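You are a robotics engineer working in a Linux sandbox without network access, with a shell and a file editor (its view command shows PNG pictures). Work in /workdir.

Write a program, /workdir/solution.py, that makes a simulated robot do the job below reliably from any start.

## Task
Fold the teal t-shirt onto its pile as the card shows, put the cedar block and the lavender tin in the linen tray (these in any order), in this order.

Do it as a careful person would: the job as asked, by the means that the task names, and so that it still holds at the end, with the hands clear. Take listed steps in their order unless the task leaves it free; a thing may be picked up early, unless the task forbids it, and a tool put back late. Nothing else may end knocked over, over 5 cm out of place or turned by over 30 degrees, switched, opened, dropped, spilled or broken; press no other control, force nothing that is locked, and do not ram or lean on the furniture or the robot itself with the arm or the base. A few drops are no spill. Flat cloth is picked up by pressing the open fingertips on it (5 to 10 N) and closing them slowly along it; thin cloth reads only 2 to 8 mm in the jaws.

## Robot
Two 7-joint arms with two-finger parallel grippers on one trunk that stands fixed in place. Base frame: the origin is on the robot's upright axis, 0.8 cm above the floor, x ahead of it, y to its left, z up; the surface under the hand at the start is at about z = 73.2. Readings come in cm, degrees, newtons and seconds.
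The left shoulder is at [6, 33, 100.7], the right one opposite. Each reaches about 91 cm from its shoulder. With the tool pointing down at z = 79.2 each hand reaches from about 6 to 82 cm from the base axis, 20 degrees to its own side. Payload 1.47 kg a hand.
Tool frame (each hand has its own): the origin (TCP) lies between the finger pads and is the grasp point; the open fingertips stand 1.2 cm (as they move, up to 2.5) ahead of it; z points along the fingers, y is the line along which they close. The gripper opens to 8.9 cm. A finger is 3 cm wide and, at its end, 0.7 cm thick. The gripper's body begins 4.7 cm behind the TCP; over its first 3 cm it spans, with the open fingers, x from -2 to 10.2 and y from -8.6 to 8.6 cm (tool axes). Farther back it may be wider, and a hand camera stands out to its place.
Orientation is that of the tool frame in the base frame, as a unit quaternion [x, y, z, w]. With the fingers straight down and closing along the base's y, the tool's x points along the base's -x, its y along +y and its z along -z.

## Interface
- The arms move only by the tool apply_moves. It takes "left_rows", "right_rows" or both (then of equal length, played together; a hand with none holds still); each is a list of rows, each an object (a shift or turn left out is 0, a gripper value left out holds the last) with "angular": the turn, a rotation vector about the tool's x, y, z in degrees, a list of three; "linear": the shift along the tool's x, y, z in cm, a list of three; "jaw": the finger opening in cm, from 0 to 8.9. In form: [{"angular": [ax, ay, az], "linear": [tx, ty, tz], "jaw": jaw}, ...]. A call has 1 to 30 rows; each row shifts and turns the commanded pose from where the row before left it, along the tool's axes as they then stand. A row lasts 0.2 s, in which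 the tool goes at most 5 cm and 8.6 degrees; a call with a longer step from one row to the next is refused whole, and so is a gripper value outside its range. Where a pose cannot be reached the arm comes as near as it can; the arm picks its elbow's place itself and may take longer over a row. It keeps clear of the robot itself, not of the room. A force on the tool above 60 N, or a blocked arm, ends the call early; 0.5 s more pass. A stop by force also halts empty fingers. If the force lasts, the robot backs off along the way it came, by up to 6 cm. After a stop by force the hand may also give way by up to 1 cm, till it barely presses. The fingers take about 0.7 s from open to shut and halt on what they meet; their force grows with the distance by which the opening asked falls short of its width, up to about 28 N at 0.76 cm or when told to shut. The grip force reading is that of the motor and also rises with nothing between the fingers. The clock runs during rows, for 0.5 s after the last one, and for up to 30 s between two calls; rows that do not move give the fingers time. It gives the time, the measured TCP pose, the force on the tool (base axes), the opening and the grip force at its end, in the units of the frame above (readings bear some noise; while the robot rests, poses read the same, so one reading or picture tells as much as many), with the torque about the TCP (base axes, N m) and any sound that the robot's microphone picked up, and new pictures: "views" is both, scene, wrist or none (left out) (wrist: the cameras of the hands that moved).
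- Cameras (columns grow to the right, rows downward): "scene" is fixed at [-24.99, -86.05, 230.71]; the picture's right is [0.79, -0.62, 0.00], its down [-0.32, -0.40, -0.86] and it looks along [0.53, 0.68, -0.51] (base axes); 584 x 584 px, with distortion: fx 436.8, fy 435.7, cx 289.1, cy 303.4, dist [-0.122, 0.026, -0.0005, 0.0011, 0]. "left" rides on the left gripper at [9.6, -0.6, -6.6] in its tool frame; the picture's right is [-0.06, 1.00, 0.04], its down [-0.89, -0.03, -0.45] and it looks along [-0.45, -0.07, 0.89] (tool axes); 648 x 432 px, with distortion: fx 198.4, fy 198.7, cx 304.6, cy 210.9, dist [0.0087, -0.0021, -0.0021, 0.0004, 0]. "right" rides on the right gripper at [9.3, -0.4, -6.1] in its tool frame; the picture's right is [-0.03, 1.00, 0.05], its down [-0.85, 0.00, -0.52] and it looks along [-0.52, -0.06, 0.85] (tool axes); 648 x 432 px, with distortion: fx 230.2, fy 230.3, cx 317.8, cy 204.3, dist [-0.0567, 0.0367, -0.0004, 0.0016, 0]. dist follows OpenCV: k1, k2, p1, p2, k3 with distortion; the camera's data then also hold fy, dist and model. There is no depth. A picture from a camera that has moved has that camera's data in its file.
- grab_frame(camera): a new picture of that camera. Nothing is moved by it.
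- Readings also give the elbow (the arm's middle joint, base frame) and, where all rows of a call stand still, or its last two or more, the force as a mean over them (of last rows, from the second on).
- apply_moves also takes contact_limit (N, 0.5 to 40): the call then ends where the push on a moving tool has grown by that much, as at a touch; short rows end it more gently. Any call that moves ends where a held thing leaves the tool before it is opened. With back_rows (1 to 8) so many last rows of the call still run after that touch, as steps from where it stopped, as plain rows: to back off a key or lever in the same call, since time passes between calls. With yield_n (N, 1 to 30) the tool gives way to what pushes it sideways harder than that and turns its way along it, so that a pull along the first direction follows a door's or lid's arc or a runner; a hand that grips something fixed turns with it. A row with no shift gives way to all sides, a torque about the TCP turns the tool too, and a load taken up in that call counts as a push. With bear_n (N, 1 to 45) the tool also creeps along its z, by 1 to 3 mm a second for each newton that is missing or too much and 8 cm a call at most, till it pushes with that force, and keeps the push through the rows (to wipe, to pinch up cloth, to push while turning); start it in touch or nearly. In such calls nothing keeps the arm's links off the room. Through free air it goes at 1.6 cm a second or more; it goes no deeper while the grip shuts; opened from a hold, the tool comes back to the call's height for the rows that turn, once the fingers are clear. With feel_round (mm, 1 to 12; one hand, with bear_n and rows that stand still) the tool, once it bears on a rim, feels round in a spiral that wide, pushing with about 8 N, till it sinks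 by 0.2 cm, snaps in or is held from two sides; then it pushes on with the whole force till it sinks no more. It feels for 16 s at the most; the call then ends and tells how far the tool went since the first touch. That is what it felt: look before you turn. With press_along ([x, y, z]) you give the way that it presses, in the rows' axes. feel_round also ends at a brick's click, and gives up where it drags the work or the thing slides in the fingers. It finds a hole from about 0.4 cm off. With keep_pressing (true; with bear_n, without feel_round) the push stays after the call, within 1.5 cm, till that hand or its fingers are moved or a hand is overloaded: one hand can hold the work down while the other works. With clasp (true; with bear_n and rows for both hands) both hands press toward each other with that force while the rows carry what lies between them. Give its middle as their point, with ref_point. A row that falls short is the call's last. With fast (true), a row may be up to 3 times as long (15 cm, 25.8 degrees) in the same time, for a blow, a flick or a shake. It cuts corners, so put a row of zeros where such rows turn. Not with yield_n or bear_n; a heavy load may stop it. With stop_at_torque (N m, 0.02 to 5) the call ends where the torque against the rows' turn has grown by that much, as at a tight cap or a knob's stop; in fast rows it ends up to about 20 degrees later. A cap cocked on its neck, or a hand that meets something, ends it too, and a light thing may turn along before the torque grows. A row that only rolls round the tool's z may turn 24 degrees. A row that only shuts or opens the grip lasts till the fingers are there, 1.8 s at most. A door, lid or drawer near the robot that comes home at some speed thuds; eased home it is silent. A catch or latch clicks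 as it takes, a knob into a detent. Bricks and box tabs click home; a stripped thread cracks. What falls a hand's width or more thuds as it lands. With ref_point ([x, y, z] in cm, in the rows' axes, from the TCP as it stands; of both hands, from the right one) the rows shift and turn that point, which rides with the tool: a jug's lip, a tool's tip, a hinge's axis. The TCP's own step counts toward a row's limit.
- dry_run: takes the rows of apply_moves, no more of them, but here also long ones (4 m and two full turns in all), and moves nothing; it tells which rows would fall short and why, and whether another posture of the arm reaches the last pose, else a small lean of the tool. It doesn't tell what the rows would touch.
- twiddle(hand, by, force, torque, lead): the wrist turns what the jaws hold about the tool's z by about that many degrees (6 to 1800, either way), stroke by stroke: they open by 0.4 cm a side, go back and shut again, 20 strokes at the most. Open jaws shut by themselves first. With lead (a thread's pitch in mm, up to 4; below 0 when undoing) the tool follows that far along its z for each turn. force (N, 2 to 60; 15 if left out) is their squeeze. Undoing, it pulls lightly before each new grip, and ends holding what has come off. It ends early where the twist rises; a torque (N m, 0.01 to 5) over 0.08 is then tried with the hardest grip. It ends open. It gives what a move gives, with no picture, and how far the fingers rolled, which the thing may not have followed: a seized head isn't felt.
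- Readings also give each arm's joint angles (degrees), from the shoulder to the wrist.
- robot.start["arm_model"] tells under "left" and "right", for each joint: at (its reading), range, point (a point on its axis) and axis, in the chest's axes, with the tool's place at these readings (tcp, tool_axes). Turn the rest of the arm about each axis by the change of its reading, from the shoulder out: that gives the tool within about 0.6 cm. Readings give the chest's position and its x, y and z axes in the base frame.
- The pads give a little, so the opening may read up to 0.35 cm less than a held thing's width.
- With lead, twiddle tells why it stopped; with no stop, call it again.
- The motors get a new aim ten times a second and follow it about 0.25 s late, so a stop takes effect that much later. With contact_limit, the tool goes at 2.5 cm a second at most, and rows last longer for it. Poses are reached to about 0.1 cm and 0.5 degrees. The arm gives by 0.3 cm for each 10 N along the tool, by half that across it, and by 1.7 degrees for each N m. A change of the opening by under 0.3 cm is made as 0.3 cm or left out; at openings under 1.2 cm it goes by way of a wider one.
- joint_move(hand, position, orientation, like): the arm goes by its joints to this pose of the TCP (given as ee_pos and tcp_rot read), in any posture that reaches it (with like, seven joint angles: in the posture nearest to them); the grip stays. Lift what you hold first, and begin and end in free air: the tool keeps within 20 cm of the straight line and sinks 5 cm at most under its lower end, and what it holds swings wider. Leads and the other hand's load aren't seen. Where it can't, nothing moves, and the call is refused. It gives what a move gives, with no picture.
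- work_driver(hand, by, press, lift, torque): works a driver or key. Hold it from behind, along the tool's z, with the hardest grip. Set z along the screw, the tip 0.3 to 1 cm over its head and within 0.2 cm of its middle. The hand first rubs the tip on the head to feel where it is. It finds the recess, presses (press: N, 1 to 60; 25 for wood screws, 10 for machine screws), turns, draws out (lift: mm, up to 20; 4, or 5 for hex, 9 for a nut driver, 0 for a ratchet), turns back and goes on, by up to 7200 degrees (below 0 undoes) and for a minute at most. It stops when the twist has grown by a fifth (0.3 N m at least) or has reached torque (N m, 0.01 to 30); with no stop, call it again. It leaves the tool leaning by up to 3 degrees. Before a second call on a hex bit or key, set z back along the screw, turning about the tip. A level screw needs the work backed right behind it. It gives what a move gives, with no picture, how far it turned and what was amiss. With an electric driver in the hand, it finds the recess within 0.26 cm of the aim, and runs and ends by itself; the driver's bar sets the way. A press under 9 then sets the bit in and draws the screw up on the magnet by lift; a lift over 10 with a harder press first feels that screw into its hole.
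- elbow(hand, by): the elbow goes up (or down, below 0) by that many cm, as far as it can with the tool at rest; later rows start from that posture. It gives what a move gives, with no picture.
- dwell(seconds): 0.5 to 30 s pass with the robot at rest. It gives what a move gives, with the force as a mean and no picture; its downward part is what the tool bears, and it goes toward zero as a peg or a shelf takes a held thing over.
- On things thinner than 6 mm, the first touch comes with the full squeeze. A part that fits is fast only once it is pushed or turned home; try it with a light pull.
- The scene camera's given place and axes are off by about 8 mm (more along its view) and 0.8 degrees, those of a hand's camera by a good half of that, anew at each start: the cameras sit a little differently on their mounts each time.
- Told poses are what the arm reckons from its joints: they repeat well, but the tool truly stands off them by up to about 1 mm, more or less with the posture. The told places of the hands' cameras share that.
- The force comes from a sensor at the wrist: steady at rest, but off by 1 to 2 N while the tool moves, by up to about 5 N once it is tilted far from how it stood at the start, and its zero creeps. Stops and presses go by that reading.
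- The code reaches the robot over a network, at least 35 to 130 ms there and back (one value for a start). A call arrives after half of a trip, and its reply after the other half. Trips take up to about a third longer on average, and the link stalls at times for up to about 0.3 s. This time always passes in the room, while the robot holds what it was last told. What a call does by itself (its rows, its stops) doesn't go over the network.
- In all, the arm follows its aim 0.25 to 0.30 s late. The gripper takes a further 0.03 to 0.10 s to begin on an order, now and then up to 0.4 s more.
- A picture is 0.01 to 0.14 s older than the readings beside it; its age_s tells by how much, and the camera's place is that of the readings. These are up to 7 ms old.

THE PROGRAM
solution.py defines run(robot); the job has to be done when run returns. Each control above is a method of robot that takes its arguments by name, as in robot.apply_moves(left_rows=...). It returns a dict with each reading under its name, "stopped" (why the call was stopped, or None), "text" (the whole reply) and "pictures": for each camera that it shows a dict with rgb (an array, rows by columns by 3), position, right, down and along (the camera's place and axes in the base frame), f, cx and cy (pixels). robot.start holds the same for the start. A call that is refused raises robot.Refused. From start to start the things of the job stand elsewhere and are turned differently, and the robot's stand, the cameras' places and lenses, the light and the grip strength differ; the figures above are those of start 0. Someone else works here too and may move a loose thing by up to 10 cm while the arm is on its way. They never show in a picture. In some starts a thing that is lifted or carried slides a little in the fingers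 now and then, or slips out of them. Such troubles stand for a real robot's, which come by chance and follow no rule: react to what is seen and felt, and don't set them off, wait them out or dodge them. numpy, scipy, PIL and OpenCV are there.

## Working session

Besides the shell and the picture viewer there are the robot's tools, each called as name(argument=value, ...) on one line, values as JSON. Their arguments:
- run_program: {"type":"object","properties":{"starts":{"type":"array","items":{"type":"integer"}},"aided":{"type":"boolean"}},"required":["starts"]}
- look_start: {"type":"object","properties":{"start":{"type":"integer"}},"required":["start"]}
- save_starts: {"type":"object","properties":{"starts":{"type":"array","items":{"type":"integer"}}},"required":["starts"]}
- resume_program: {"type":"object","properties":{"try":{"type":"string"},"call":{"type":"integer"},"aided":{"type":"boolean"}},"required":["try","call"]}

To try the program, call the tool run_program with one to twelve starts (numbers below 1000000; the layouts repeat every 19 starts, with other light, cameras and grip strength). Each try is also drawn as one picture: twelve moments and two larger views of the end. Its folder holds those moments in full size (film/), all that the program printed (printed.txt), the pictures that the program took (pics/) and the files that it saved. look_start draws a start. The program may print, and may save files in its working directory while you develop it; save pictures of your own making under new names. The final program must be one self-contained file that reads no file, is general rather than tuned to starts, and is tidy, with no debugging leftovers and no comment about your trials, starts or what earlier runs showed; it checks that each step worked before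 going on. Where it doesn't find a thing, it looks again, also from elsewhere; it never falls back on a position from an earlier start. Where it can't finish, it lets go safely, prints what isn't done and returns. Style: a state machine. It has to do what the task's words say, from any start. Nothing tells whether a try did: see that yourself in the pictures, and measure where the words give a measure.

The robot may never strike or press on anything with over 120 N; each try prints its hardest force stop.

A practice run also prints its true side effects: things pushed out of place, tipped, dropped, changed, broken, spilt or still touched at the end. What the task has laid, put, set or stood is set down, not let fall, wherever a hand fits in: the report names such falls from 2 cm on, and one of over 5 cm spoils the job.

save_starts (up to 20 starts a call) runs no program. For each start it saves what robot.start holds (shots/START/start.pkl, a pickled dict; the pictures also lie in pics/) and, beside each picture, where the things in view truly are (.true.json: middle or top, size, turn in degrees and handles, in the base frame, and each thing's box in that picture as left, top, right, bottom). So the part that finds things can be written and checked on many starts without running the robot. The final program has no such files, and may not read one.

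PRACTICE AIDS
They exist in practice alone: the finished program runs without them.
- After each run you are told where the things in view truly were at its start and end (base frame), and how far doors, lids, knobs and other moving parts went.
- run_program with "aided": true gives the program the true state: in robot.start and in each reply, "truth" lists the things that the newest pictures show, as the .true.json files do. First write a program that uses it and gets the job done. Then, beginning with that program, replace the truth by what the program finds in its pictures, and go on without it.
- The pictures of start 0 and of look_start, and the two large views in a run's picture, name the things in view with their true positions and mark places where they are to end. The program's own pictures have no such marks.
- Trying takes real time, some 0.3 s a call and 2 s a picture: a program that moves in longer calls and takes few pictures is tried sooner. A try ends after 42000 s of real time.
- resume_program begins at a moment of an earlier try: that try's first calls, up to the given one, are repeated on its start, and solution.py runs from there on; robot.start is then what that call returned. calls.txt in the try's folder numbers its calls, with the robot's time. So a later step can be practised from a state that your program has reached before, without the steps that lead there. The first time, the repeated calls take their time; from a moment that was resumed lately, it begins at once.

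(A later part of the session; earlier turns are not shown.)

```bash
cd /workdir; cat src/d_job.py
```

```text
# ---------------------------------------------------------------- the job

Grip = namedtuple("Grip", "place axes out")   # out: the way to the cloth's edge, where the moving finger starts
BITE = 2.7
FINE_BITE = 1.7
HEM_BITE = 2.3
CREASE_BITE = 2.5
LEAN = 0
STROKE = 0.4
LAY_PITCH = 45
HEM_CORNER = np.array([0.0, 13.3]), unit([-1, 1])     # a point of the outline and the way out there
CUFF = np.array([26.3, 21.0]), unit([0.2, 1])
HEM_AHEAD = 2.5             # how far from the table's edge the spread shirt's hem lies
FOLD_LINE = np.array([(0, 6.2), (33.4, 7.6)])
FOLDED_LENGTH = 17.6


def grip_axes(hand, tip, closing, least=0):
    """Axes within reach at which the fingers close along this bearing, or as nearly as can be."""
    easy = outward(hand, tip) - 10 * SIDE[hand]
    off = wrap(closing + 90 - easy, 180)
    for share in np.linspace(1, 0, 11):
        axes = reaching(hand, tip, easy + off * share, least)
        if stretch(hand, tip, axes) < FULL_STRETCH - 1.5:
            break
    return axes


def finger_toward(axes, way):
    """The level direction of the finger that lies this way; zero if neither does."""
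    share = axes[:2, 1] @ unit(way)
    return axes[:2, 1] * np.sign(share) * (abs(share) > 0.4)


def mirrored(point, line):
    along = unit(line[1] - line[0])
    return 2 * (line[0] + along * ((point - line[0]) @ along)) - point


class Job:
    def __init__(self, robot):
        self.robot, self.arms = robot, Arms(robot)
        self.errors = dict.fromkeys(HANDS, np.zeros(6))
        self.casts = dict.fromkeys(HANDS, np.ones(3))
        self.z = ROUGH_TABLE_Z
        self.work = self.table = self.pile = self.tray = None

    # ------------------------------------------------------------ looking

    def spot(self, ahead, left, height):
        """A place over the free part of the table, measured from the middle of its near edge."""
        return at(self.work.world([ahead, left]), self.z + height)

    def view(self, hand):
        return View(self.robot.grab_frame(camera=hand)["pictures"][hand], self.errors[hand], self.casts[hand])

    def look(self, goals, hands=None):
        self.arms.move(Leg(goals), Leg({}))
        return [self.view(hand) for hand in hands or goals]

    def parked(self, hand):
        return camera_at([52, self.work.origin[1] / 2 + 40 * SIDE[hand], self.z + 36])

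    def unwind(self, hand):
        """Brings an arm back to its roomy posture if its joints have wound up."""
        if np.abs(self.arms.joints(hand)[[0, 2, 4]]).max() > 70:
            self.arms.swing(hand, self.parked(hand))

    def look_at_cloth(self):
        tips = {hand: self.arms.tip(hand) for hand in HANDS}
        self.arms.move(Leg({hand: Goal(at(tip[:2] + [0, 8 * SIDE[hand]], self.z + 15))
                            for hand, tip in tips.items() if tip[2] < self.z + 15} or {"left": Goal()}))
        for hand in HANDS:
            self.unwind(hand)
        views = self.look({hand: camera_at(self.spot(11, 14 * SIDE[hand], 43), self.work.yaw, 38) for hand in HANDS})
        keep('cloth', (views, self.work, self.z, self.arms.reply.get('truth')))  #D
        return Cloth(views, self.table, self.z + 0.3)

    def touch(self, hand, place, z):
        """The height of the surface at this place, which is at about z."""
        axes = reaching(hand, at(place, z), outward(hand, place) / 2)
        self.arms.move(Leg({hand: Goal(at(place, z + 12), axes, 2.0)}), Leg({hand: Goal(at(place, z + 2.5))}))
        if not self.arms.move(Leg({hand: Goal(at(place, z - 3))}, step=0.25), contact_limit=3):
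            raise Hitch("no surface was felt")
        self.arms.move(Leg({hand: Goal()}, rows=5), bear_n=2, press_along=(axes.T @ -UP).tolist())
        height = self.arms.tip(hand)[2]
        self.arms.move(Leg({hand: Goal(at(place, z + 12))}))
        return height

    # ------------------------------------------------------------ handling cloth

    def approach(self, grips, opening=4.0, thick=0.6):
        """The legs that bring the open fingers down on the cloth."""
        starts = {hand: at(grip.place + finger_toward(grip.axes, grip.out) * (opening - 0.4) / 2, self.z + thick)
                  for hand, grip in grips.items()}
        return [Leg({hand: Goal(starts[hand] + 6 * UP, grips[hand].axes, opening) for hand in grips}),
                Leg({hand: Goal(starts[hand]) for hand in grips}, rows=3)]

    def pinch(self, grips, opening=4.0, thick=0.6):
        """Presses the open fingertips on the cloth and shuts them; tells whether each hand then holds cloth."""
        self.arms.move(*self.approach(grips, opening, thick))
        down = unit(sum(grip.axes.T @ -UP for grip in grips.values()))
        shut = {hand: Goal(at(grip.place, self.arms.tip(hand)[2]) + 0.01, None, 0.0) for hand, grip in grips.items()}
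        self.arms.move(Leg({}, rows=2), Leg(shut, rows=5, ramp=True), bear_n=6, press_along=down.tolist())
        return self.holding(grips)

    def holding(self, hands):
        return all(0.06 < self.arms.gap(hand) < 2.5 for hand in hands)

    def carry(self, hands, *legs, **options):
        self.arms.move(*legs, **options)
        if not self.holding(hands):
            raise Hitch("the cloth is not in the fingers")

    def letting_go(self, ends, tips, opening=3.0, sweep=2.0):
        """The legs that open the fingers toward the cloth's edge, stroke the pinched bit out that way and lift."""
        opened, swept, lifted = {}, {}, {}
        for hand, end in ends.items():
            tip = tips[hand] + at(finger_toward(end.axes, end.out), 0) * (opening - 0.4) / 2
            opened[hand] = Goal(tip + 0.05 * UP, None, opening)
            swept[hand] = Goal(tip + at(unit(end.out) * sweep, 0.3))
            lifted[hand] = Goal(tip + at(unit(end.out) * sweep * 1.25, 6))
        return [Leg(opened, rows=3, ramp=True), Leg(swept, rows=2), Leg(lifted)]

    def let_go(self, ways, opening=3.0, sweep=2.0):
        ends = {hand: Grip(None, self.arms.axes(hand), way) for hand, way in ways.items()}
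        self.arms.move(*self.letting_go(ends, {hand: self.arms.tip(hand) for hand in ways}, opening, sweep))

    def slide(self, places, ends):
        """Presses both hands on the cloth and slides it over the table."""
        self.arms.move(*self.approach({hand: Grip(place, grip_axes(hand, at(place, self.z), 90 - 25 * SIDE[hand]), np.zeros(2))
                                       for hand, place in places.items()}, 2.0))
        down = unit(sum(self.arms.axes(hand).T @ -UP for hand in places))
        self.arms.move(Leg({}, rows=3), Leg({hand: Goal(at(ends[hand], self.arms.tip(hand)[2])) for hand in places}, step=1.2),
                       bear_n=3, press_along=down.tolist())
        self.arms.move(Leg({hand: Goal(at(self.arms.tip(hand), self.z + 5)) for hand in places}))

    def carried(self, hand, tip, least=30):
        return Goal(tip, reaching(hand, tip, outward(hand, tip) - 10 * SIDE[hand], least, 80))

    def both(self, ahead, left, height, span, yaw=0.0):
        """Goals for the two hands that hold the cloth between them, across a heading."""
        goals = {}
        for hand in HANDS:
            way = SIDE[hand] * heading(yaw + 90)
            tip = self.spot(*(np.array([ahead, left]) + way * span / 2), height)
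            goals[hand] = self.carried(hand, tip, 30 - 25 * way[0])
        return goals

    def tip_grip(self, hand, cloth, tip, bite=BITE, least=0):
        out = cloth.way_out(tip)
        place = tip - bite * out
        return Grip(place, grip_axes(hand, at(place, self.z), bearing(out), least), out)

    def arc(self, grips, ends, rest):
        """The legs that carry pinched cloth over to the end grips, at this height over the table."""
        count = max(8, int(max(length(ends[hand].place - grips[hand].place) for hand in grips) / 2.5))
        legs = []
        for angle in np.linspace(0, np.pi, count + 1)[1:]:
            share, goals = (1 - np.cos(angle)) / 2, {}
            for hand, grip in grips.items():
                way = ends[hand].place - grip.place
                height = 0.5 + (rest - 0.5) * share + 0.85 * length(way) / 2 * np.sin(angle)
                goals[hand] = Goal(at(grip.place + way * share, self.z + height),
                                   blend(grip.axes, ends[hand].axes, share), 0.0)
            legs.append(Leg(goals))
        return legs

    # ------------------------------------------------------------ states

    def survey(self):
        """Calibrates the cameras and finds the table, the pile, the tray and the free room."""
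        shots = []
        for index, (x, y, height, yaw, tilt) in enumerate(((58, 25, 34, -65, 35), (62, 30, 34, 45, 5),
                                                           (45, 22, 36, 0, 62), (54, 22, 48, 0, 34))):
            goals = {hand: camera_at([x, y * SIDE[hand], self.z + height], yaw * SIDE[hand], tilt) for hand in HANDS}
            if index == 0:
                for hand in HANDS:
                    self.arms.swing(hand, camera_at([54, 25 * SIDE[hand], self.z + 42]))
            self.arms.move(Leg(goals), Leg({}, rows=2), views="wrist")
            shots += [(hand, self.arms.reply["pictures"][hand]) for hand in HANDS]
        self.errors = mount_errors(shots)
        self.casts = {hand: colour_cast(picture) for hand, picture in shots[-2:]}
        views = [View(picture, self.errors[hand], self.casts[hand]) for hand, picture in shots[::-1]]
        print('errors', {h: e.round(2).tolist() for h, e in self.errors.items()})  #D
        keep('survey', (shots, views, self.robot.start.get('truth', []) + self.arms.reply.get('truth', [])))  #D
        edge = find_table_edge(views[:2], self.z)
        table = Patch(edge, (0, 42), (-70, 65), 4)
        bare = table.depth(np.all([is_wood(view.top(table, self.z)) for view in views[:2]], axis=0))
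        room = np.minimum(bare, 6) - 0.05 * np.linalg.norm(edge.local(table.places) - [12, 0], axis=-1)
        place = table.places[np.unravel_index(np.argmax(room), table.shape)]
        hand = "left" if place[1] > 0 else "right"
        self.arms.move(Leg({OTHER[hand]: camera_at([52, -40 * SIDE[hand], self.z + 36])}))
        self.z = self.touch(hand, place, self.z)
        edge = find_table_edge(views[:2], self.z)
        pile = find_pile(views[0], table, self.z + 4.4, edge.yaw)
        above, = self.look({"right": camera_at(at(pile.frame.origin + edge.ahead, self.z + 32), edge.yaw),
                            "left": camera_at([52, 40, self.z + 36])}, ["right"])
        self.pile = find_pile(above, Patch.around(pile.frame.origin, 15, 8), self.z + 4.4, edge.yaw)
        self.tray = find_tray(above, self.z, self.pile.frame.origin, edge.yaw)
        keep('pile', (above, self.z, edge))  #D
        right = edge.local(self.tray.frame.origin)[1] + self.tray.size[1] / 2 + 1
        allowed = edge.local(table.places)[..., 1] > right
        tin = next(filter(None, (find_tin(view, table, self.z, allowed) for view in views)), None)
        left = edge.local(tin.frame.origin)[1] - 3 if tin else right + 50
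        room = np.clip(left - right - 17, 25, 31)
        self.work = Frame(edge.world([0, np.clip(edge.local([55, 0])[1], right + min(room, 26.5), right + room)]), edge.yaw)
        self.table = Patch(self.work, (-5, 48), (-52, 60), 5)
        print('z', round(self.z, 2), 'work', self.work.origin, self.work.yaw, 'free', round(left - right, 1), 'pile', self.pile.frame.origin, self.pile.frame.yaw, self.pile.size)  #D
        return self.inspect

    def inspect(self):
        """Sees how the shirt lies and chooses what brings it nearer to lying spread, face down, hem near."""
        self.cloth = cloth = self.look_at_cloth()
        self.lie = None
        if cloth.area < 0.45 * SHIRT_AREA:
            return self.untangle
        lie, misfit = fit_lie(cloth, folded=False)
        flat = misfit < 0.4
        print('flat misfit', round(misfit, 2), 'max', np.abs(lie.gaps(cloth)).max().round(1), 'at', self.work.local(lie.frame.origin), round(wrap(lie.frame.yaw - self.work.yaw)))  #D
        if misfit > 0.9:
            lie, misfit = fit_lie(cloth, folded=True)
            print('folded misfit', round(misfit, 2), lie.values)  #D
            if misfit > 0.7:
                return self.untangle
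        self.lie = lie
        neck = np.array([30.0, 0])
        self.face_down = None
        if lie.is_bare(neck):
            self.face_down = (neckline_strength(cloth, lie) < 0.05) == (lie.beyond(neck) < 0)
            print('neck', round(neckline_strength(cloth, lie), 3), 'face down', self.face_down)  #D
        ahead, left = self.work.local(lie.frame.origin)
        placed = 0 < ahead < 7 and abs(left) < 6 and abs(wrap(lie.frame.yaw - self.work.yaw)) < 12
        if flat and placed and self.face_down:
            return self.fold_sides
        if all(self.is_free(CUFF[0] * [1, side]) for side in (1, -1)):
            return self.spread
        return self.untangle

    def is_barred(self, places):
        """Whether the tray or the table's edge is too near these places to pinch there."""
        ahead = self.work.local(places)[..., 0]
        return np.all(np.abs(self.tray.frame.local(places)) < self.tray.size / 2 + 4, axis=-1) | (ahead < 1.5)

    def is_free(self, point):
        """Whether this point of the outline is on the cloth's rim, with no other layer on or under it."""
        return self.lie.is_bare(point) and abs(self.cloth.depth(self.lie.place(point))) < 2.5

    def untangle(self):
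        """Hangs the shirt from its lowest tip by turns, till two far tips are in the hands, and lays it out."""
        cloth = self.cloth
        holder = "left" if self.work.local(cloth.middle)[1] > 0 else "right"
        rim = cloth.rim[::4]
        merit = cloth.pointedness(rim) - 0.03 * np.maximum(np.linalg.norm(rim - shoulder(holder)[:2], axis=1) - 70, 0)
        for point in [mark[0] * [1, side] for mark in (CUFF, HEM_CORNER) for side in (1, -1)]:
            if self.lie and self.is_free(point):
                merit += np.linalg.norm(rim - self.lie.place(point), axis=1) < 3
        grip = self.tip_grip(holder, cloth, rim[np.argmax(merit - 5 * self.is_barred(rim))], least=20)
        self.arms.move(Leg({OTHER[holder]: self.parked(OTHER[holder]),
                            holder: Goal(at(grip.place, self.z + 14), grip.axes, 5.0)}))
        self.pinch({holder: grip}, opening=5.0, thick=1.2)
        self.carry([holder], Leg({holder: self.carried(holder, self.arms.tip(holder) + 9 * UP)}),
                   Leg({holder: self.carried(holder, self.spot(20, self.work.local(grip.place)[1], 38))}))
        for round_ in range(4):
            free, side = OTHER[holder], SIDE[holder]
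            self.carry([holder],
                       Leg({holder: self.carried(holder, self.spot(17, -13 * side, 46)), free: self.parked(free)}),
                       Leg({}, rows=2),
                       Leg({holder: self.carried(holder, self.spot(19, 18 * side, 16))}),
                       Leg({holder: self.carried(holder, self.spot(21, 30 * side, 14))}, step=3.5))
            self.unwind(free)
            views = self.look({free: camera_at(self.spot(11, -6 * side, 34), 15 * side, 36)})
            keep('trail', (views, self.work, self.z, self.arms.reply.get('truth')))  #D
            cloth = Cloth(views, self.table, self.z + 0.5)
            rim = cloth.rim[side * self.work.local(cloth.rim)[:, 1] < 24][::2]
            tip = rim[np.argmax(np.linalg.norm(rim - self.spot(21, 45 * side, 0)[:2], axis=1) + 12 * cloth.pointedness(rim))]
            print('trail', self.work.local(tip), round(length(tip - self.arms.tip(holder)[:2]), 1))  #D
            if not self.pinch({free: self.tip_grip(free, cloth, tip)}, thick=0.8):
                self.let_go({free: np.zeros(2)})
                continue
            self.carry(HANDS, Leg({free: Goal(self.arms.tip(free) + 4 * UP)}), Leg(self.both(14, 0, 32, 26)))
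            if round_ > 0:
                self.carry(HANDS, Leg(self.both(14, 0, 32, 44)), contact_limit=3)
                span = length(self.arms.tip("left") - self.arms.tip("right"))
                print('span', round(span, 1))  #D
                if span > 36 or round_ == 3:
                    span -= 3
                    self.carry(HANDS, Leg(self.both(2, 1, 32, span)), Leg(self.both(2, 1, 25, span), rows=2),
                               Leg(self.both(31, 1, 1.2, span), step=3.5))
                    self.let_go({hand: SIDE[hand] * self.work.left for hand in HANDS}, sweep=0)
                    return self.inspect
            self.arms.move(Leg({holder: Goal(self.arms.tip(holder) + 0.1 * UP, None, 5.0)}, rows=2))
            holder = free
        raise Hitch("no two far tips were found")

    def spread(self):
        """Lifts the shirt by its cuffs and draws it flat."""
        lie, cloth, (point, normal) = self.lie, self.cloth, CUFF
        cuffs = []
        for side in (1, -1):
            rim = lie.place(point * [1, side])
            out = unit(lie.place((point + 0.1 * normal) * [1, side]) - rim)
            cuffs.append((cloth.corner(rim, out) - (FINE_BITE + 0.4) * out, out))
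        cuffs.sort(key=lambda cuff: -cuff[0][1])
        grips = {hand: Grip(place, grip_axes(hand, at(place, self.z), bearing(out)), out)
                 for hand, (place, out) in zip(HANDS, cuffs)}
        if not self.arms.can_move(*self.approach(grips)):
            return self.untangle
        across = grips["left"].place - grips["right"].place
        span, yaw = min(length(across), 37), wrap(bearing(across) - 90 - self.work.yaw)
        print('spread span', round(length(across), 1), 'yaw', round(yaw))  #D
        if not self.pinch(grips, 3.4):
            raise Hitch("a pinch took no cloth")
        self.carry(HANDS, Leg({hand: Goal(at(grip.place, self.z + 3)) for hand, grip in grips.items()}),
                   Leg(self.both(*self.work.local(cloth.middle), 17, span, 0.8 * yaw)), Leg(self.both(12, 0, 31, 37.5, 0.3 * yaw)),
                   Leg(self.both(3, 0, 31, 38)), Leg({}),
                   views="scene",  #D
                   )
        self.carry(HANDS, *[Leg(self.both(ahead, 0, height, 38), rows=2, step=3.5)
                            for ahead, height in ((4, 25), (18, 11), (30, 3), (33.5, 1.0))])
        self.let_go({hand: SIDE[hand] * self.work.left for hand in HANDS}, 2.4, 1.0)
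        return self.inspect

    def draw(self):
        """Draws the shirt by its hem to the table's edge, which also unrolls a collar that lies folded under."""
        shirt = self.lie.frame
        goal = Frame(self.work.world([HEM_AHEAD, np.clip(self.work.local(shirt.origin)[1], -2, 2)]), self.work.yaw)
        self.slide({hand: shirt.world([4, 9 * SIDE[hand]]) for hand in HANDS},
                   {hand: goal.world([4, 9.2 * SIDE[hand]]) for hand in HANDS})
        return self.inspect

    def stroke(self):
        """Holds the hem down and strokes toward the collar, which unrolls a collar that lies folded over."""
        shirt = self.lie.frame
        hand = "left" if shirt.origin[1] > 0 else "right"
        start, end = shirt.world([(14.5, 0), (34, 0)])
        self.arms.move(Leg({OTHER[hand]: self.parked(OTHER[hand])}))
        self.arms.move(*self.approach({hand: Grip(start, aim(outward(hand, end), 25), np.zeros(2))}, 0.0, 1.0),
                       *[Leg({hand: self.carried(hand, at(place, self.z + STROKE), 25)}, step=2) for place in np.linspace(start, end, 5)],
                       views="wrist",  #D
                       )
        self.arms.move(Leg({hand: Goal(self.arms.tip(hand) + at(2 * shirt.ahead, 3))}))
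        return self.inspect

    def fold_sides(self):
        """Folds each side with its sleeve in over the back."""
        shirt = self.lie.frame
        for side, rest in ((-1, 1.0), (1, 1.3)):
            out, line = side * shirt.left, shirt.world(FOLD_LINE * [1, side])
            cuff = self.cloth.corner(shirt.world(CUFF[0] * [1, side]), out)
            hem = self.cloth.corner(shirt.world(HEM_CORNER[0] * [1, side]), unit(out - shirt.ahead))
            places = cuff - FINE_BITE * out - 0.6 * shirt.ahead, hem - FINE_BITE * out + 1.0 * shirt.ahead
            handy = "left" if places[0][1] + shirt.origin[1] > 0 else "right"

            def choices():
                for tilt, near_skew, far_skew in ((35, 25, 12), (50, 30, 20), (50, 15, 30), (55, 40, 35)):
                    for far in (handy, OTHER[handy]):
                        grips, ends = {}, {}
                        for hand, place, skews, least in ((far, places[0], (far_skew / 2, far_skew), 0),
                                                          (OTHER[far], places[1], (near_skew, near_skew), tilt)):
                            for plan, spot, skew, way in zip((grips, ends), (place, mirrored(place, line) + 0.5 * out),
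                                                             skews, (out, -out)):
                                axes = grip_axes(hand, at(spot, self.z), bearing(out) - skew * SIDE[hand], least)
                                plan[hand] = Grip(spot, axes if plan is grips else leaning(axes, bearing(out), LEAN), way)
                        tips = {hand: at(end.place, self.z + rest) for hand, end in ends.items()}
                        if self.arms.can_move(*self.approach(grips, 3.2), *self.arc(grips, ends, rest),
                                              *self.letting_go(ends, tips)):
                            print('side', side, 'far', far, tilt, near_skew, far_skew)  #D
                            yield grips, ends

            grips, ends = next(choices(), (None, None))
            if not grips:
                raise Hitch("the arms find no way to fold this side")
            if not self.pinch(grips, 3.2):
                raise Hitch("a pinch took no cloth")
            self.carry(HANDS, *self.arc(grips, ends, rest))
            self.let_go(dict.fromkeys(HANDS, -out))
            self.cloth = self.look_at_cloth()
        return self.fold_hem

    def fold_over(self, place, out, target, rest):
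        """Pinches the cloth's edge and lays it down at the target, with the hand that has less far to reach."""
        hand = min(HANDS, key=lambda hand: max(length(spot - shoulder(hand)[:2]) for spot in (place, target)))
        self.unwind(hand)
        way = unit(target - place)
        grip = Grip(place, grip_axes(hand, at(place, self.z), bearing(out)), out)
        end = Grip(target, leaning(grip_axes(hand, at(target, self.z), bearing(way)), bearing(-way), LEAN), way)
        self.arms.move(Leg({OTHER[hand]: self.parked(OTHER[hand]), hand: Goal(at(place, self.z + 12), grip.axes)}))
        if not self.pinch({hand: grip}, FINE_BITE + 1.5):
            raise Hitch("a pinch took no cloth")
        self.carry([hand], *self.arc({hand: grip}, {hand: end}, rest))
        self.let_go({hand: way})

    def fold_singly(self):
        shirt = self.lie.frame
        for side, rest in ((-1, 1.0), (1, 1.3)):
            out, line = side * shirt.left, shirt.world(FOLD_LINE * [1, side])
            place = self.cloth.corner(shirt.world(CUFF[0] * [1, side]), out) - FINE_BITE * out - 0.6 * shirt.ahead
            self.fold_over(place, out, mirrored(place, line) + 0.5 * out, rest)
        self.cloth = self.look_at_cloth()
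        for side, rest in ((-1, 0.8), (1, 1.0)):
            out, line = side * shirt.left, shirt.world(FOLD_LINE * [1, side])
            corner, inward = shirt.world(HEM_CORNER[0] * [1, side]), 1.2 * shirt.ahead - FINE_BITE * out
            place = self.cloth.corner(corner, unit(out - 0.5 * shirt.ahead)) + inward
            self.fold_over(place, out, mirrored(corner + inward, line) + 0.5 * out, rest)
        self.cloth = self.look_at_cloth()
        return self.fold_hem

    def fold_hem(self):
        """Draws the shirt nearer by its hem and lays the hem on the collar."""
        cloth = self.cloth
        strip, _ = box_of(cloth.rim)
        strip = Frame(cloth.middle, self.work.yaw + wrap(strip.yaw - self.work.yaw, 180))
        points = strip.local(cloth.points)
        ends = [strip.world(points[half].mean(axis=0)) for half in (points[:, 0] < -8, points[:, 0] > 8)]
        strip = Frame(cloth.edge(ends[0], unit(ends[0] - ends[1])), bearing(ends[1] - ends[0]))
        whole = strip.local(cloth.rim)[:, 0].max()
        hand = "left" if strip.origin[1] > 0 else "right"
        eye = OTHER[hand]

        def over(ahead, height, pitch=90):
            return Leg({hand: Goal(at(strip.world([ahead, 0]), self.z + height), level(strip.yaw, pitch, -SIDE[hand]))}, step=2.5)

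        self.arms.move(Leg({eye: camera_at(at(strip.world([17, 27 * SIDE[eye]]), self.z + 36), -20 * SIDE[eye], 35)}))
        if not self.pinch({hand: Grip(strip.world([HEM_BITE, 0]), level(strip.yaw, 90, -SIDE[hand]), -strip.ahead)},
                          HEM_BITE + 1.4, 1.0):
            raise Hitch("a pinch took no cloth")
        crease = 3.0 - self.work.local(strip.origin)[0]
        pull = whole - FOLDED_LENGTH - crease
        self.carry([hand], over(HEM_BITE - 1.5, 3), over(HEM_BITE - pull + 3.6, 10), Leg({}),
                   views="wrist",  #D
                   )
        collar = strip.local(Cloth([self.view(eye)], self.table, self.z + 0.5).rim)[:, 0].max()
        print('collar at', round(collar, 1), 'wanted', round(crease + FOLDED_LENGTH, 1))  #D
        collar = np.clip(collar, crease + FOLDED_LENGTH - 3, crease + FOLDED_LENGTH + 3)
        crease = collar - FOLDED_LENGTH
        end = crease + whole - FOLDED_LENGTH - 1.5 - HEM_BITE
        self.carry([hand], over(crease - 2, 12.5), over(crease + 4, 12), over(crease + 9, 8.5, 97),
                   over(end - 0.8, 4.5, 105), over(end, 2.0, 105),
                   views="wrist",  #D
                   )
        self.let_go({hand: strip.ahead}, 3.0, 3.0)
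        self.cloth = self.look_at_cloth()
        self.packet = Frame(self.cloth.middle, strip.yaw)
        return self.stack

    def stack(self):
        """Takes the folded shirt by its fold, turns it face up and draws it onto the pile."""
        packet, cloth, pile, hand = self.packet, self.cloth, self.pile.frame, "right"
        packet = Frame(cloth.edge(cloth.middle, -packet.ahead), packet.yaw)
        hang = packet.local(cloth.rim)[:, 0].max() - 1.0
        front = self.pile.size[0] / 2
        print('packet', np.ptp(packet.local(cloth.rim), axis=0))  #D
        self.arms.move(Leg({OTHER[hand]: self.parked(OTHER[hand])}))

        def choices():
            first = 1 if outward(hand, pile.world([-25, 0])) > pile.yaw else -1
            for lowest in (LAY_PITCH, LAY_PITCH + 10, LAY_PITCH + 20):
                for side in (first, -first):
                    def over(ahead, height, pitch):
                        return Leg({hand: Goal(at(pile.world([ahead, 0]), self.pile.top + height),
                                               level(pile.yaw, max(pitch, lowest), side))}, step=2.5)

                    grip = Grip(packet.world([CREASE_BITE, 0]), level(packet.yaw, 90, -side), -packet.ahead)
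                    halfway = at((grip.place + pile.origin) / 2, self.pile.top + hang + 5)
                    end = front - hang + 0.5
                    legs = [Leg({hand: Goal(at(packet.world([3, 0]), self.z + 7), None, 0.0)}, step=2.5),
                            Leg({hand: Goal(at(packet.world([8, 0]), self.z + hang + 3))}, step=2.5),
                            Leg({hand: Goal(halfway, aim(pile.yaw, 0))}), over(front - 1, hang + 4, 80),
                            over(front, hang - 2, 70), over(front - 6, hang - 6, 60), over(end + 3, 4, 0), over(end, 1.5, 0)]
                    if self.arms.can_move(*self.approach({hand: grip}), *legs, over(end - 5, 2.5, 0), over(end - 4, 10, 70)):
                        yield grip, legs, [over(end - 5, 2.5, 0), over(end - 4, 10, 70)]

        grip, legs, away = next(choices(), (None, None, None))
        if not grip:
            raise Hitch("the arm finds no way onto the pile")
        if not self.pinch({hand: grip}, CREASE_BITE + 2.0, 2.0):
            raise Hitch("a pinch took no cloth")
        self.arms.move(*legs[:2], views='wrist'); legs = legs[2:]  #D
        legs[2].goals['left'] = camera_at(self.spot(14, -4, 28), -80, 65)  #D
        self.carry([hand], *legs,
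                   views="wrist",  #D
                   )
        self.arms.move(Leg({hand: Goal(self.arms.tip(hand) + 0.6 * UP, None, 3.0)}, rows=3, ramp=True), *away)
        self.view('left')  #D
        views = self.look({"left": self.parked("left"), hand: camera_at(at(pile.world([-2, 0]), self.z + 32), pile.yaw)}, [hand])
        keep('final', (views, self.work, self.pile.top + 1, self.arms.reply.get('truth')))  #D
        return None

    def recover(self):
        """Lays down what the hands hold in the middle of the free room and lifts them."""
        holders = [hand for hand in HANDS if self.arms.jaw[hand] == 0 and self.holding([hand])]
        for hand in HANDS:
            if hand not in holders[:1]:
                tip = self.arms.tip(hand)
                self.arms.move(Leg({hand: Goal(tip + 0.4 * UP, None, 4.0)}, rows=2))
                self.arms.move(Leg({hand: Goal(at(tip, max(tip[2], self.z + 12)))}))
                self.arms.swing(hand, self.parked(hand))
        for hand in holders[:1]:
            tip = self.arms.tip(hand)
            if tip[2] > self.z + 2:
                self.arms.swing(hand, self.carried(hand, self.spot(20, 0, 42)))
                self.arms.move(Leg({hand: self.carried(hand, self.spot(20, -14 * SIDE[hand], 40))}),
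                               Leg({hand: self.carried(hand, self.spot(20, 15 * SIDE[hand], 1.5))}))
            self.let_go({hand: np.zeros(2)})
        return self.inspect
```

```bash
cd /workdir; cat src/b_eyes.py src/c_shirt.py src/z_dev.py
```

```text
# ---------------------------------------------------------------- pictures

class Patch:
    """A rectangle of a frame, seen from above as an image whose top is ahead."""

    def __init__(self, frame, ahead, left, scale):
        self.frame, self.scale = frame, scale
        self.corner = np.array([ahead[1], left[1]], float)
        self.shape = (int((ahead[1] - ahead[0]) * scale), int((left[1] - left[0]) * scale))
        self.places = self.world(np.stack(np.meshgrid(np.arange(self.shape[1]), np.arange(self.shape[0])), -1))

    @classmethod
    def around(cls, place, radius, scale, yaw=0):
        return cls(Frame(place, yaw), (-radius, radius), (-radius, radius), scale)

    def world(self, pixels):
        return self.frame.world(self.corner - np.asarray(pixels, float)[..., ::-1] / self.scale)

    def pixels(self, world):
        return ((self.corner - self.frame.local(world)) * self.scale)[..., ::-1]

    def sample(self, image, world):
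        pixels = self.pixels(world)
        values = ndimage.map_coordinates(np.asarray(image, np.float32), pixels.reshape(-1, 2).T[::-1], order=1)
        return values.reshape(pixels.shape[:-1])

    def blobs(self, mask, least):
        """The connected parts of a mask of at least this area, largest first."""
        count, labels, stats, _ = cv2.connectedComponentsWithStats(mask.astype(np.uint8))
        order = sorted(range(1, count), key=lambda index: -stats[index, cv2.CC_STAT_AREA])
        return [labels == index for index in order if stats[index, cv2.CC_STAT_AREA] >= least * self.scale ** 2]

    def outline(self, mask):
        contours, _ = cv2.findContours(mask.astype(np.uint8), cv2.RETR_EXTERNAL, cv2.CHAIN_APPROX_NONE)
        return self.world(max(contours, key=cv2.contourArea)[:, 0])

    def depth(self, mask):
        """How far inside the mask each pixel lies; below zero outside it."""
        inside, outside = (cv2.distanceTransform(part.astype(np.uint8), cv2.DIST_L2, 5) for part in (mask, ~mask))
        return np.where(mask, inside - 0.5, 0.5 - outside) / self.scale


class View:
    """A picture with its camera's place, set right by the error (shift, turn) of that camera's mount."""

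    def __init__(self, picture, error=np.zeros(6), white=np.ones(3)):
        told = np.array([picture["right"], picture["down"], picture["along"]], float).T
        self.position = np.array(picture["position"], float) + told @ error[:3]
        self.axes = told @ Rotation.from_rotvec(error[3:], degrees=True).as_matrix()
        self.focal = np.array([picture["f"], picture.get("fy", picture["f"])], float)
        self.centre = np.array([picture["cx"], picture["cy"]], float)
        self.distortion = np.array(picture.get("dist", np.zeros(5)), float)
        self.rgb, self.white = np.asarray(picture["rgb"], np.uint8), white

    def project(self, points):
        local = (points - self.position) @ self.axes
        x, y = (local[..., axis] / np.maximum(local[..., 2], 1e-3) for axis in (0, 1))
        k1, k2, p1, p2, k3 = self.distortion
        r2 = x * x + y * y
        gain = 1 + r2 * (k1 + r2 * (k2 + r2 * k3))
        pixels = np.stack([x * gain + 2 * p1 * x * y + p2 * (r2 + 2 * x * x),
                           y * gain + p1 * (r2 + 2 * y * y) + 2 * p2 * x * y], -1) * self.focal + self.centre
        pixels[(r2 > 9) | (1 + r2 * (3 * k1 + r2 * (5 * k2 + 7 * r2 * k3)) < 0.1)] = -1e4
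        return pixels

    def rays(self, pixels):
        """The directions of these pixels in the camera's own axes."""
        lens = np.array([[self.focal[0], 0, self.centre[0]], [0, self.focal[1], self.centre[1]], [0, 0, 1]])
        flat = cv2.undistortPointsIter(np.array(pixels, float).reshape(-1, 1, 2), lens, self.distortion,
                                       None, None, (3, 40, 1e-6)).reshape(-1, 2)
        rays = np.column_stack([flat, np.ones(len(flat))])
        return rays / np.linalg.norm(rays, axis=1, keepdims=True)

    def top(self, patch, z):
        """The patch at this height in true colours; black where the picture does not show it."""
        pixels = self.project(np.dstack([patch.places, np.full(patch.shape, z)])).astype(np.float32)
        image = cv2.remap(self.rgb, pixels, None, cv2.INTER_CUBIC, borderMode=cv2.BORDER_REPLICATE)
        seen = np.all((pixels >= 0) & (pixels <= np.array(self.rgb.shape[1::-1]) - 1), axis=-1)
        levels = np.arange(256.0)[:, None, None]
        balance = levels / self.white ** (1 - (levels / 255) ** 10)      # what is overexposed stays so
        return cv2.LUT(image, balance.astype(np.float32)) * seen[..., None]


def colour_cast(picture):
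    """A camera's colour cast, from the grey floor in the lower half of a picture."""
    rgb = cv2.blur(np.asarray(picture["rgb"], np.uint8), (7, 7))
    floor = rgb[len(rgb) // 2:].reshape(-1, 3).astype(float)
    floor = floor[(floor.min(axis=1) > 50) & (floor.max(axis=1) < 245)]
    return np.median(floor / floor.mean(axis=1, keepdims=True), axis=0) if len(floor) else np.ones(3)


def mount_errors(shots):
    """The errors of the cameras' mounts at which the rays to the same spots in several pictures meet."""
    sift = cv2.SIFT_create(1500, contrastThreshold=0.015, enable_precise_upscale=True)
    features = []
    for _, picture in shots:
        view = View(picture)
        spots, marks = sift.detectAndCompute(cv2.cvtColor(view.rgb, cv2.COLOR_RGB2GRAY), None)
        features.append((view.rays([spot.pt for spot in spots]), marks))
    pairs = np.array([(i, j, *features[i][0][best.queryIdx], *features[j][0][best.trainIdx])
                      for i in range(len(shots)) for j in range(i)
                      for best, second in cv2.BFMatcher().knnMatch(features[i][1], features[j][1], 2)
                      if best.distance < 0.8 * second.distance])
    first, second = pairs[:, :2].astype(int).T

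    def meeting(errors):
        """By how many pixels the rays of each pair miss each other, and how far off and how high they meet."""
        views = [View(picture, errors.reshape(2, 6)[HANDS.index(hand)]) for hand, picture in shots]
        axes, origins = np.array([view.axes for view in views]), np.array([view.position for view in views])
        one = np.einsum("nij,nj->ni", axes[first], pairs[:, 2:5])
        two = np.einsum("nij,nj->ni", axes[second], pairs[:, 5:8])
        base, normal = origins[second] - origins[first], np.cross(one, two)
        miss = (base * normal).sum(1) / np.sqrt((np.cross(base, one) ** 2 + np.cross(base, two) ** 2).sum(1))
        distance = (np.cross(base, two) * normal).sum(1) / ((normal ** 2).sum(1) + 1e-9)
        return 230 * miss, distance, origins[first, 2] + one[:, 2] * distance

    errors = np.zeros(12)
    for limit, scale in ((12, 2), (1.5, 0.3)):
        miss, distance, height = meeting(errors)
        sound = (np.abs(miss) < limit) & (distance > 15) & (height > -15)
        weight = np.where(height[sound] > ROUGH_TABLE_Z - 10, 1.0, 0.3)
        errors = least_squares(lambda trial: np.concatenate([meeting(trial)[0][sound] * weight, 0.8 * trial]),
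                               errors, loss="soft_l1", f_scale=scale, max_nfev=15).x
    return dict(zip(HANDS, errors.reshape(2, 6)))


# ---------------------------------------------------------------- finding things

def coloured(image, hue, spread, saturation):
    hsv = cv2.cvtColor(cv2.GaussianBlur(image, (0, 0), 1.0), cv2.COLOR_RGB2HSV)
    return (np.abs(wrap(hsv[..., 0] - hue)) < spread) & (hsv[..., 1] > saturation) & (hsv[..., 2] > 25)


def is_teal(image):
    return coloured(image, 178, 37, 0.22)


def is_wood(image):
    return coloured(image, 45, 45, 0.13) & (image[..., 0] > 90)


def is_pink(image):
    return coloured(image, 345, 35, 0.09)


def is_lavender(image):
    return coloured(image, 275, 35, 0.15)


def box_of(points):
    """The frame (long side ahead) and the size of the least rectangle round these points."""
    centre, size, yaw = cv2.minAreaRect(np.asarray(points, np.float32))
    return Frame(centre, yaw if size[0] >= size[1] else yaw + 90), np.sort(size)[::-1]


def strongest_step(patch, image, origin, yaw, offsets, half_length):
    """Among straight lines across this heading, the offset and size of the greatest rise of the image."""
    grid = np.stack(np.meshgrid(offsets, np.linspace(-half_length, half_length, 40), indexing="ij"), -1)
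    frame = Frame(origin, yaw)
    rise = patch.sample(image, frame.world(grid + [0.25, 0])) - patch.sample(image, frame.world(grid - [0.25, 0]))
    steps = np.sort(rise, axis=1)[:, 6:-6].mean(axis=1)
    return float(offsets[np.argmax(steps)]), float(steps.max())


def find_table_edge(views, z):
    """A frame on the table's near edge that heads across the table."""
    patch = Patch(Frame((0, 0), 0), (25, 75), (-40, 40), 4)
    tops = [view.top(patch, z) for view in views]
    warmth = cv2.GaussianBlur(sum((top[..., 0] - top[..., 2]) / (top[..., 0] + 30) for top in tops), (0, 0), 1.5)
    yaw, (offset, _) = max(((yaw, strongest_step(patch, warmth, (0, 0), yaw, np.arange(35, 65, 0.25), 28))
                            for yaw in np.arange(-20, 20.1, 0.5)), key=lambda found: found[1][1])
    return Frame(offset * heading(yaw), yaw)


Pile = namedtuple("Pile", "frame size top")       # the frame heads toward the collar
Tray = namedtuple("Tray", "frame size")           # its inside; the frame heads away from the robot
Thing = namedtuple("Thing", "frame size")         # the frame heads along the long side


def find_pile(view, patch, top, yaw):
    """The pile whose top is at this height; its collar is at the end that shows seams."""
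    image = view.top(patch, top - 0.7)
    blobs = patch.blobs(ndimage.binary_opening(ndimage.binary_fill_holes(is_pink(image)), iterations=2), 150)
    blobs = [blob for blob in blobs if box_of(patch.outline(blob))[1][0] < 24]
    if not blobs:
        return None
    mask = ndimage.binary_fill_holes(blobs[0])
    points = patch.places[mask][::7]
    middle = points.mean(axis=0)
    frame = max((Frame(middle, yaw + off) for off in np.arange(-30, 30.1, 0.5)),
                key=lambda trial: patch.sample(mask, trial.world(trial.local(points) * [1, -1])).sum())
    outline = frame.local(patch.outline(mask))
    frame = Frame(frame.world((outline.min(axis=0) + outline.max(axis=0)) / 2), frame.yaw)
    grey = cv2.GaussianBlur(image.mean(axis=2), (0, 0), 1.5)
    end = np.stack(np.meshgrid(np.arange(1.5, 6.5, 0.2), np.arange(-2.5, 2.6, 0.5)), -1)
    seams = [np.abs(np.diff(patch.sample(grey, frame.world(way * end)).mean(axis=0), 2)).sum() for way in (1, -1)]
    return Pile(Frame(frame.origin, frame.yaw + 180 * (seams[1] > 1.5 * seams[0])), np.ptp(outline, axis=0), top)


def find_tray(view, z, middle, yaw):
    """The tray round this place, by the step from its shaded inner walls to its bright rim."""
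    patch = Patch.around(middle, 30, 8)
    brightness = np.log(view.top(patch, z + 2.2)[..., 1] + 20)
    reaches = (np.arange(9, 26, 0.1), np.arange(9, 16, 0.1)) * 2
    yaw, walls = max(((trial, np.array([strongest_step(patch, brightness, middle, trial + 90 * side, reach, 9)
                                        for side, reach in enumerate(reaches)]))
                      for trial in yaw + np.arange(-15, 15.1, 1.0)), key=lambda found: found[1][:, 1].sum())
    far, left, near, right = walls[:, 0]
    centre = Frame(middle, yaw).world([(far - near) / 2, (left - right) / 2])
    return Tray(Frame(centre, yaw), np.array([far + near, left + right]))


def find_tin(view, patch, z, allowed):
    mask = ndimage.binary_fill_holes(is_lavender(view.top(patch, z + 1.4)) & allowed)
    for blob in patch.blobs(mask, 6):
        centre, radius = cv2.minEnclosingCircle(patch.outline(blob).astype(np.float32))
        if 1.8 < radius < 4.2:
            return Thing(Frame(centre, 0), np.full(2, 2 * radius))
    return None


def find_block(view, patch, z, allowed):
    """The block is the sharp-edged oblong that is redder than the wood round it."""
    top = view.top(patch, z + 1.4)
    smooth = cv2.GaussianBlur(top, (0, 0), 0.12 * patch.scale) + 10
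    redness = np.log(smooth[..., 0] / smooth[..., 1]) - 0.3 * np.log(smooth[..., 1])
    warm = coloured(top, 25, 45, 0.1) & allowed
    if not warm.any():
        return None
    found, best = None, 0.03
    for level in np.median(redness[warm]) + np.arange(0.03, 0.5, 0.025):
        mask = ndimage.binary_opening((redness > level) & warm, iterations=max(1, int(0.3 * patch.scale)))
        for blob in patch.blobs(mask, 8):
            frame, size = box_of(patch.outline(blob))
            filled = ndimage.binary_fill_holes(blob).sum() / patch.scale ** 2 / np.prod(size + 1 / patch.scale)
            if 4.5 < size[0] < 8.5 and 1.6 < size[1] < 5.2 and filled > 0.75:
                depth = patch.depth(blob)
                inner, outer = (depth > 0) & (depth < 0.5), (depth < 0) & (depth > -0.5)
                score = (np.median(redness[inner]) - np.percentile(redness[outer], 70)) * filled ** 3
                if score > best and warm[outer].mean() > 0.6:
                    found, best = Thing(frame, size), score
    return found


# ---------------------------------------------------------------- the shirt

# The shirt's outline as (from the hem toward the collar, from its middle line).
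HALF_OUTLINE = np.array([(0, 13.3), (20.5, 13.3), (19, 17), (26, 21.2), (27, 20.5), (32.1, 10.8), (34.1, 6),
                         (35.3, 4.6), (34.4, 1.8)])
OUTLINE = np.vstack([HALF_OUTLINE, HALF_OUTLINE[::-1] * [1, -1]])
PATTERN = Patch(Frame((0, 0), 0), (-12, 48), (-34, 34), 4)
PATTERN_MASK = cv2.fillPoly(np.zeros(PATTERN.shape, np.uint8), [PATTERN.pixels(OUTLINE).round().astype(int)], 1) > 0
PATTERN_DEPTH = PATTERN.depth(PATTERN_MASK) - 0.125
PATTERN_RIM = PATTERN.outline(PATTERN_MASK)[::4]
PATTERN_MIDDLE = PATTERN.places[PATTERN_MASK].mean(axis=0)
SHIRT_AREA = cv2.contourArea(OUTLINE.astype(np.float32))


class Cloth:
    """The teal cloth as seen from above: what some view shows as teal and none as bare table."""

    def __init__(self, views, patch, z):
        tops = [view.top(patch, z) for view in views]
        mask = np.any([is_teal(top) for top in tops], axis=0) & ~np.any([is_wood(top) for top in tops], axis=0)
        blobs = patch.blobs(mask, 25)
        if not blobs:
            raise Hitch("the shirt is not in view")
        self.views, self.patch, self.z = views, patch, z
        self.mask = ndimage.binary_fill_holes(blobs[0])
        self.points = patch.places[self.mask]
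        self.middle = self.points.mean(axis=0)
        self.area = len(self.points) / patch.scale ** 2
        self.rim = patch.outline(self.mask)
        self._depth = patch.depth(self.mask)

    def depth(self, places):
        return self.patch.sample(self._depth + 20, places) - 20

    def corner(self, near, out, radius=3.5):
        """Of the cloth near a place, the point that lies farthest in this direction."""
        distance = np.linalg.norm(self.points - near, axis=1)
        close = self.points[distance < max(radius, distance.min() + 2)]
        return close[close @ out > (close @ out).max() - 0.25].mean(axis=0)

    def way_out(self, place, radius=5):
        """The direction in which the cloth points at this place of its rim."""
        points = self.points[::7]
        return unit(place - points[np.linalg.norm(points - place, axis=1) < radius].mean(axis=0))

    def pointedness(self, places):
        """How good a tip the rim makes at each of these places: sharp, but with enough cloth to pinch."""
        ring = 3 * np.array([heading(angle) for angle in range(0, 360, 10)])
        flesh = np.array([self.depth(place - 2.7 * self.way_out(place)) for place in places])
        return (self.depth(places[:, None] + ring) < 0).mean(axis=1) - 0.5 * (flesh < 0.6)

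    def edge(self, inside, out):
        """Where the cloth ends on the way from a place inside it in this direction."""
        line = inside + np.arange(0, 45, 0.05)[:, None] * out
        return line[np.argmax(self.depth(line) < 0)]


def pattern_depth(points):
    return PATTERN.sample(PATTERN_DEPTH + 15, points) - 15


class Lie:
    """How the shirt lies: its frame (x, y, yaw) and the line (bearing, offset) beyond which it is folded over."""

    def __init__(self, values):
        self.values = np.array(values, float)
        self.frame = Frame(values[:2], values[2])
        self.normal, self.offset = heading(values[3]), values[4]

    def beyond(self, points):
        return (np.asarray(points) - PATTERN_MIDDLE) @ self.normal - self.offset

    def opposite(self, points):
        return points - 2 * self.beyond(points)[..., None] * self.normal

    def place(self, points):
        """Where these points of the pattern lie on the table."""
        return self.frame.world(points - 2 * np.maximum(self.beyond(points), 0)[..., None] * self.normal)

    def depth(self, places):
        points = self.frame.local(places)
        return np.minimum(-self.beyond(points), np.maximum(pattern_depth(points), pattern_depth(self.opposite(points))))

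    def is_bare(self, point):
        """Whether the fold leaves this point of the pattern clear of the other part."""
        return abs(self.beyond(point)) > 1.5 and pattern_depth(self.opposite(point)) < -2.0

    def gaps(self, cloth):
        """How far the cloth's rim is from this outline, and how far the pattern sticks out of the cloth."""
        return np.concatenate([self.depth(cloth.rim[::5]), np.minimum(cloth.depth(self.place(PATTERN_RIM)), 0)])


def fit_lie(cloth, folded):
    """The flat, or the once folded, lie that fits the cloth best, and the mean gap between their outlines."""
    folds = [(angle, offset) for angle in range(0, 360, 15) for offset in (1, 4, 8, 12)] if folded else [(0, 99)]
    yaws = np.arange(0, 360, 12)
    rims = np.array([Frame(cloth.middle, yaw).local(cloth.rim[::12]) for yaw in yaws])
    grid = PATTERN.places[::6, ::6]
    guesses = []
    for fold in folds:
        lie = Lie((0, 0, 0, *fold))
        covered = grid[lie.depth(grid) > 0]
        middle = covered.mean(axis=0)
        misfits = np.abs(lie.depth(rims + middle)).mean(axis=1) + abs(len(covered) * 2.25 - cloth.area) / 200
        guesses += [(misfits[i], (*(cloth.middle - Frame((0, 0), yaws[i]).world(middle)), yaws[i], *fold))
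                    for i in np.argsort(misfits)[:2]]

    def gaps(values):
        return Lie(values).gaps(cloth)

    def slopes(values):
        return np.column_stack([(gaps(values + step) - gaps(values - step)) / 0.4 for step in 0.2 * np.eye(5)])

    best = min((least_squares(gaps, values, slopes, loss="cauchy", f_scale=0.8, x_scale=[1, 1, 3, 3, 1], max_nfev=12)
                for _, values in sorted(guesses)[:8]), key=lambda fit: fit.cost)
    return Lie(best.x), float(np.abs(best.fun).mean())


def neckline_strength(cloth, lie):
    """How plainly the deep seam of the front's neckline shows."""
    angles = np.radians(np.linspace(-52, 52, 27))
    spokes = np.column_stack([-np.cos(angles), np.sin(angles)])
    shifts = np.stack(np.meshgrid(np.arange(-1.6, 1.3, 0.1), np.arange(-1.5, 1.6, 0.25)), -1).reshape(-1, 1, 2)
    patch = Patch.around(lie.place(np.array([31.0, 0])), 10, 10)
    strengths = []
    for view in cloth.views:
        shade = cv2.GaussianBlur(np.log(view.top(patch, cloth.z).mean(axis=2) + 10), (0, 0), 1.0)
        for radius in (4.6, 5.4, 6.4):
            inner, seam, outer = (patch.sample(shade, lie.place([29 + radius, 0] + shifts + (radius + off) * spokes))
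                                  for off in (-0.55, 0, 0.55))
            strengths.append(np.percentile(np.minimum(inner, outer) - seam, 35, axis=1).max())
    return float(max(strengths))


VAR = {11: {}, 30: dict(LEAN=25, HEM_BITE=1.8, CREASE_BITE=2.0), 49: dict(FINE_BITE=1.3, HEM_BITE=2.8, CREASE_BITE=3.0, LAY_PITCH=35),
       68: dict(FINE_BITE=1.3, LEAN=40, CREASE_BITE=1.5, LAY_PITCH=55)}.get(START, {})
class Dev(Job):
    def truth(self):
        for t in self.robot.dry_run(left_rows=[{}]).get('truth', []):
            if 'teal' in t['name']: print('  TRUE top', round(t['top_z'] - self.z, 1), t['lies_open'], 'own', self.work.local(np.array(t['own_corners'])).round(1).tolist(), 'neck', self.work.local(t['neck']), round(t['neck'][2] - self.z, 1))
    def look_at_cloth(self):
        cloth = Job.look_at_cloth(self); self.truth()
        return cloth
    def first(self):
        self.cloth = self.look_at_cloth()
        self.lie, misfit = fit_lie(self.cloth, False)
        print('misfit', round(misfit, 2), self.work.local(self.lie.frame.origin), round(wrap(self.lie.frame.yaw - self.work.yaw), 1))
        return misfit

def run(robot):
    import traceback
    globals().update(VAR)
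    j = Dev(robot); state = j.survey; n = 0
    try:
        while state and n < 20 and j.arms.reply['time_s'] < 260:
            print('STATE', state.__name__, 't', j.arms.reply['time_s']); n += 1
            try:
                was, state = state, state()
                if was == j.inspect and START in (11, 30, 49, 68, 87): state = (j.fold_sides if START == 87 else j.fold_singly) if n == 2 else None
                if was == j.spread and state == j.inspect:
                    j.first()
                    if abs(wrap(j.lie.frame.yaw - j.work.yaw)) < 20:
                        j.draw()
                        if j.first() > .3: j.stroke()
                        if j.first() < .5: j.draw(); j.first(); state = j.fold_singly
                if was == j.stack: j.truth()
            except Hitch as e:
                print('HITCH', e); state = j.recover
    except Exception as e:
        print('CRASH', traceback.format_exc(-3))
    print(' ' * 2500)
```

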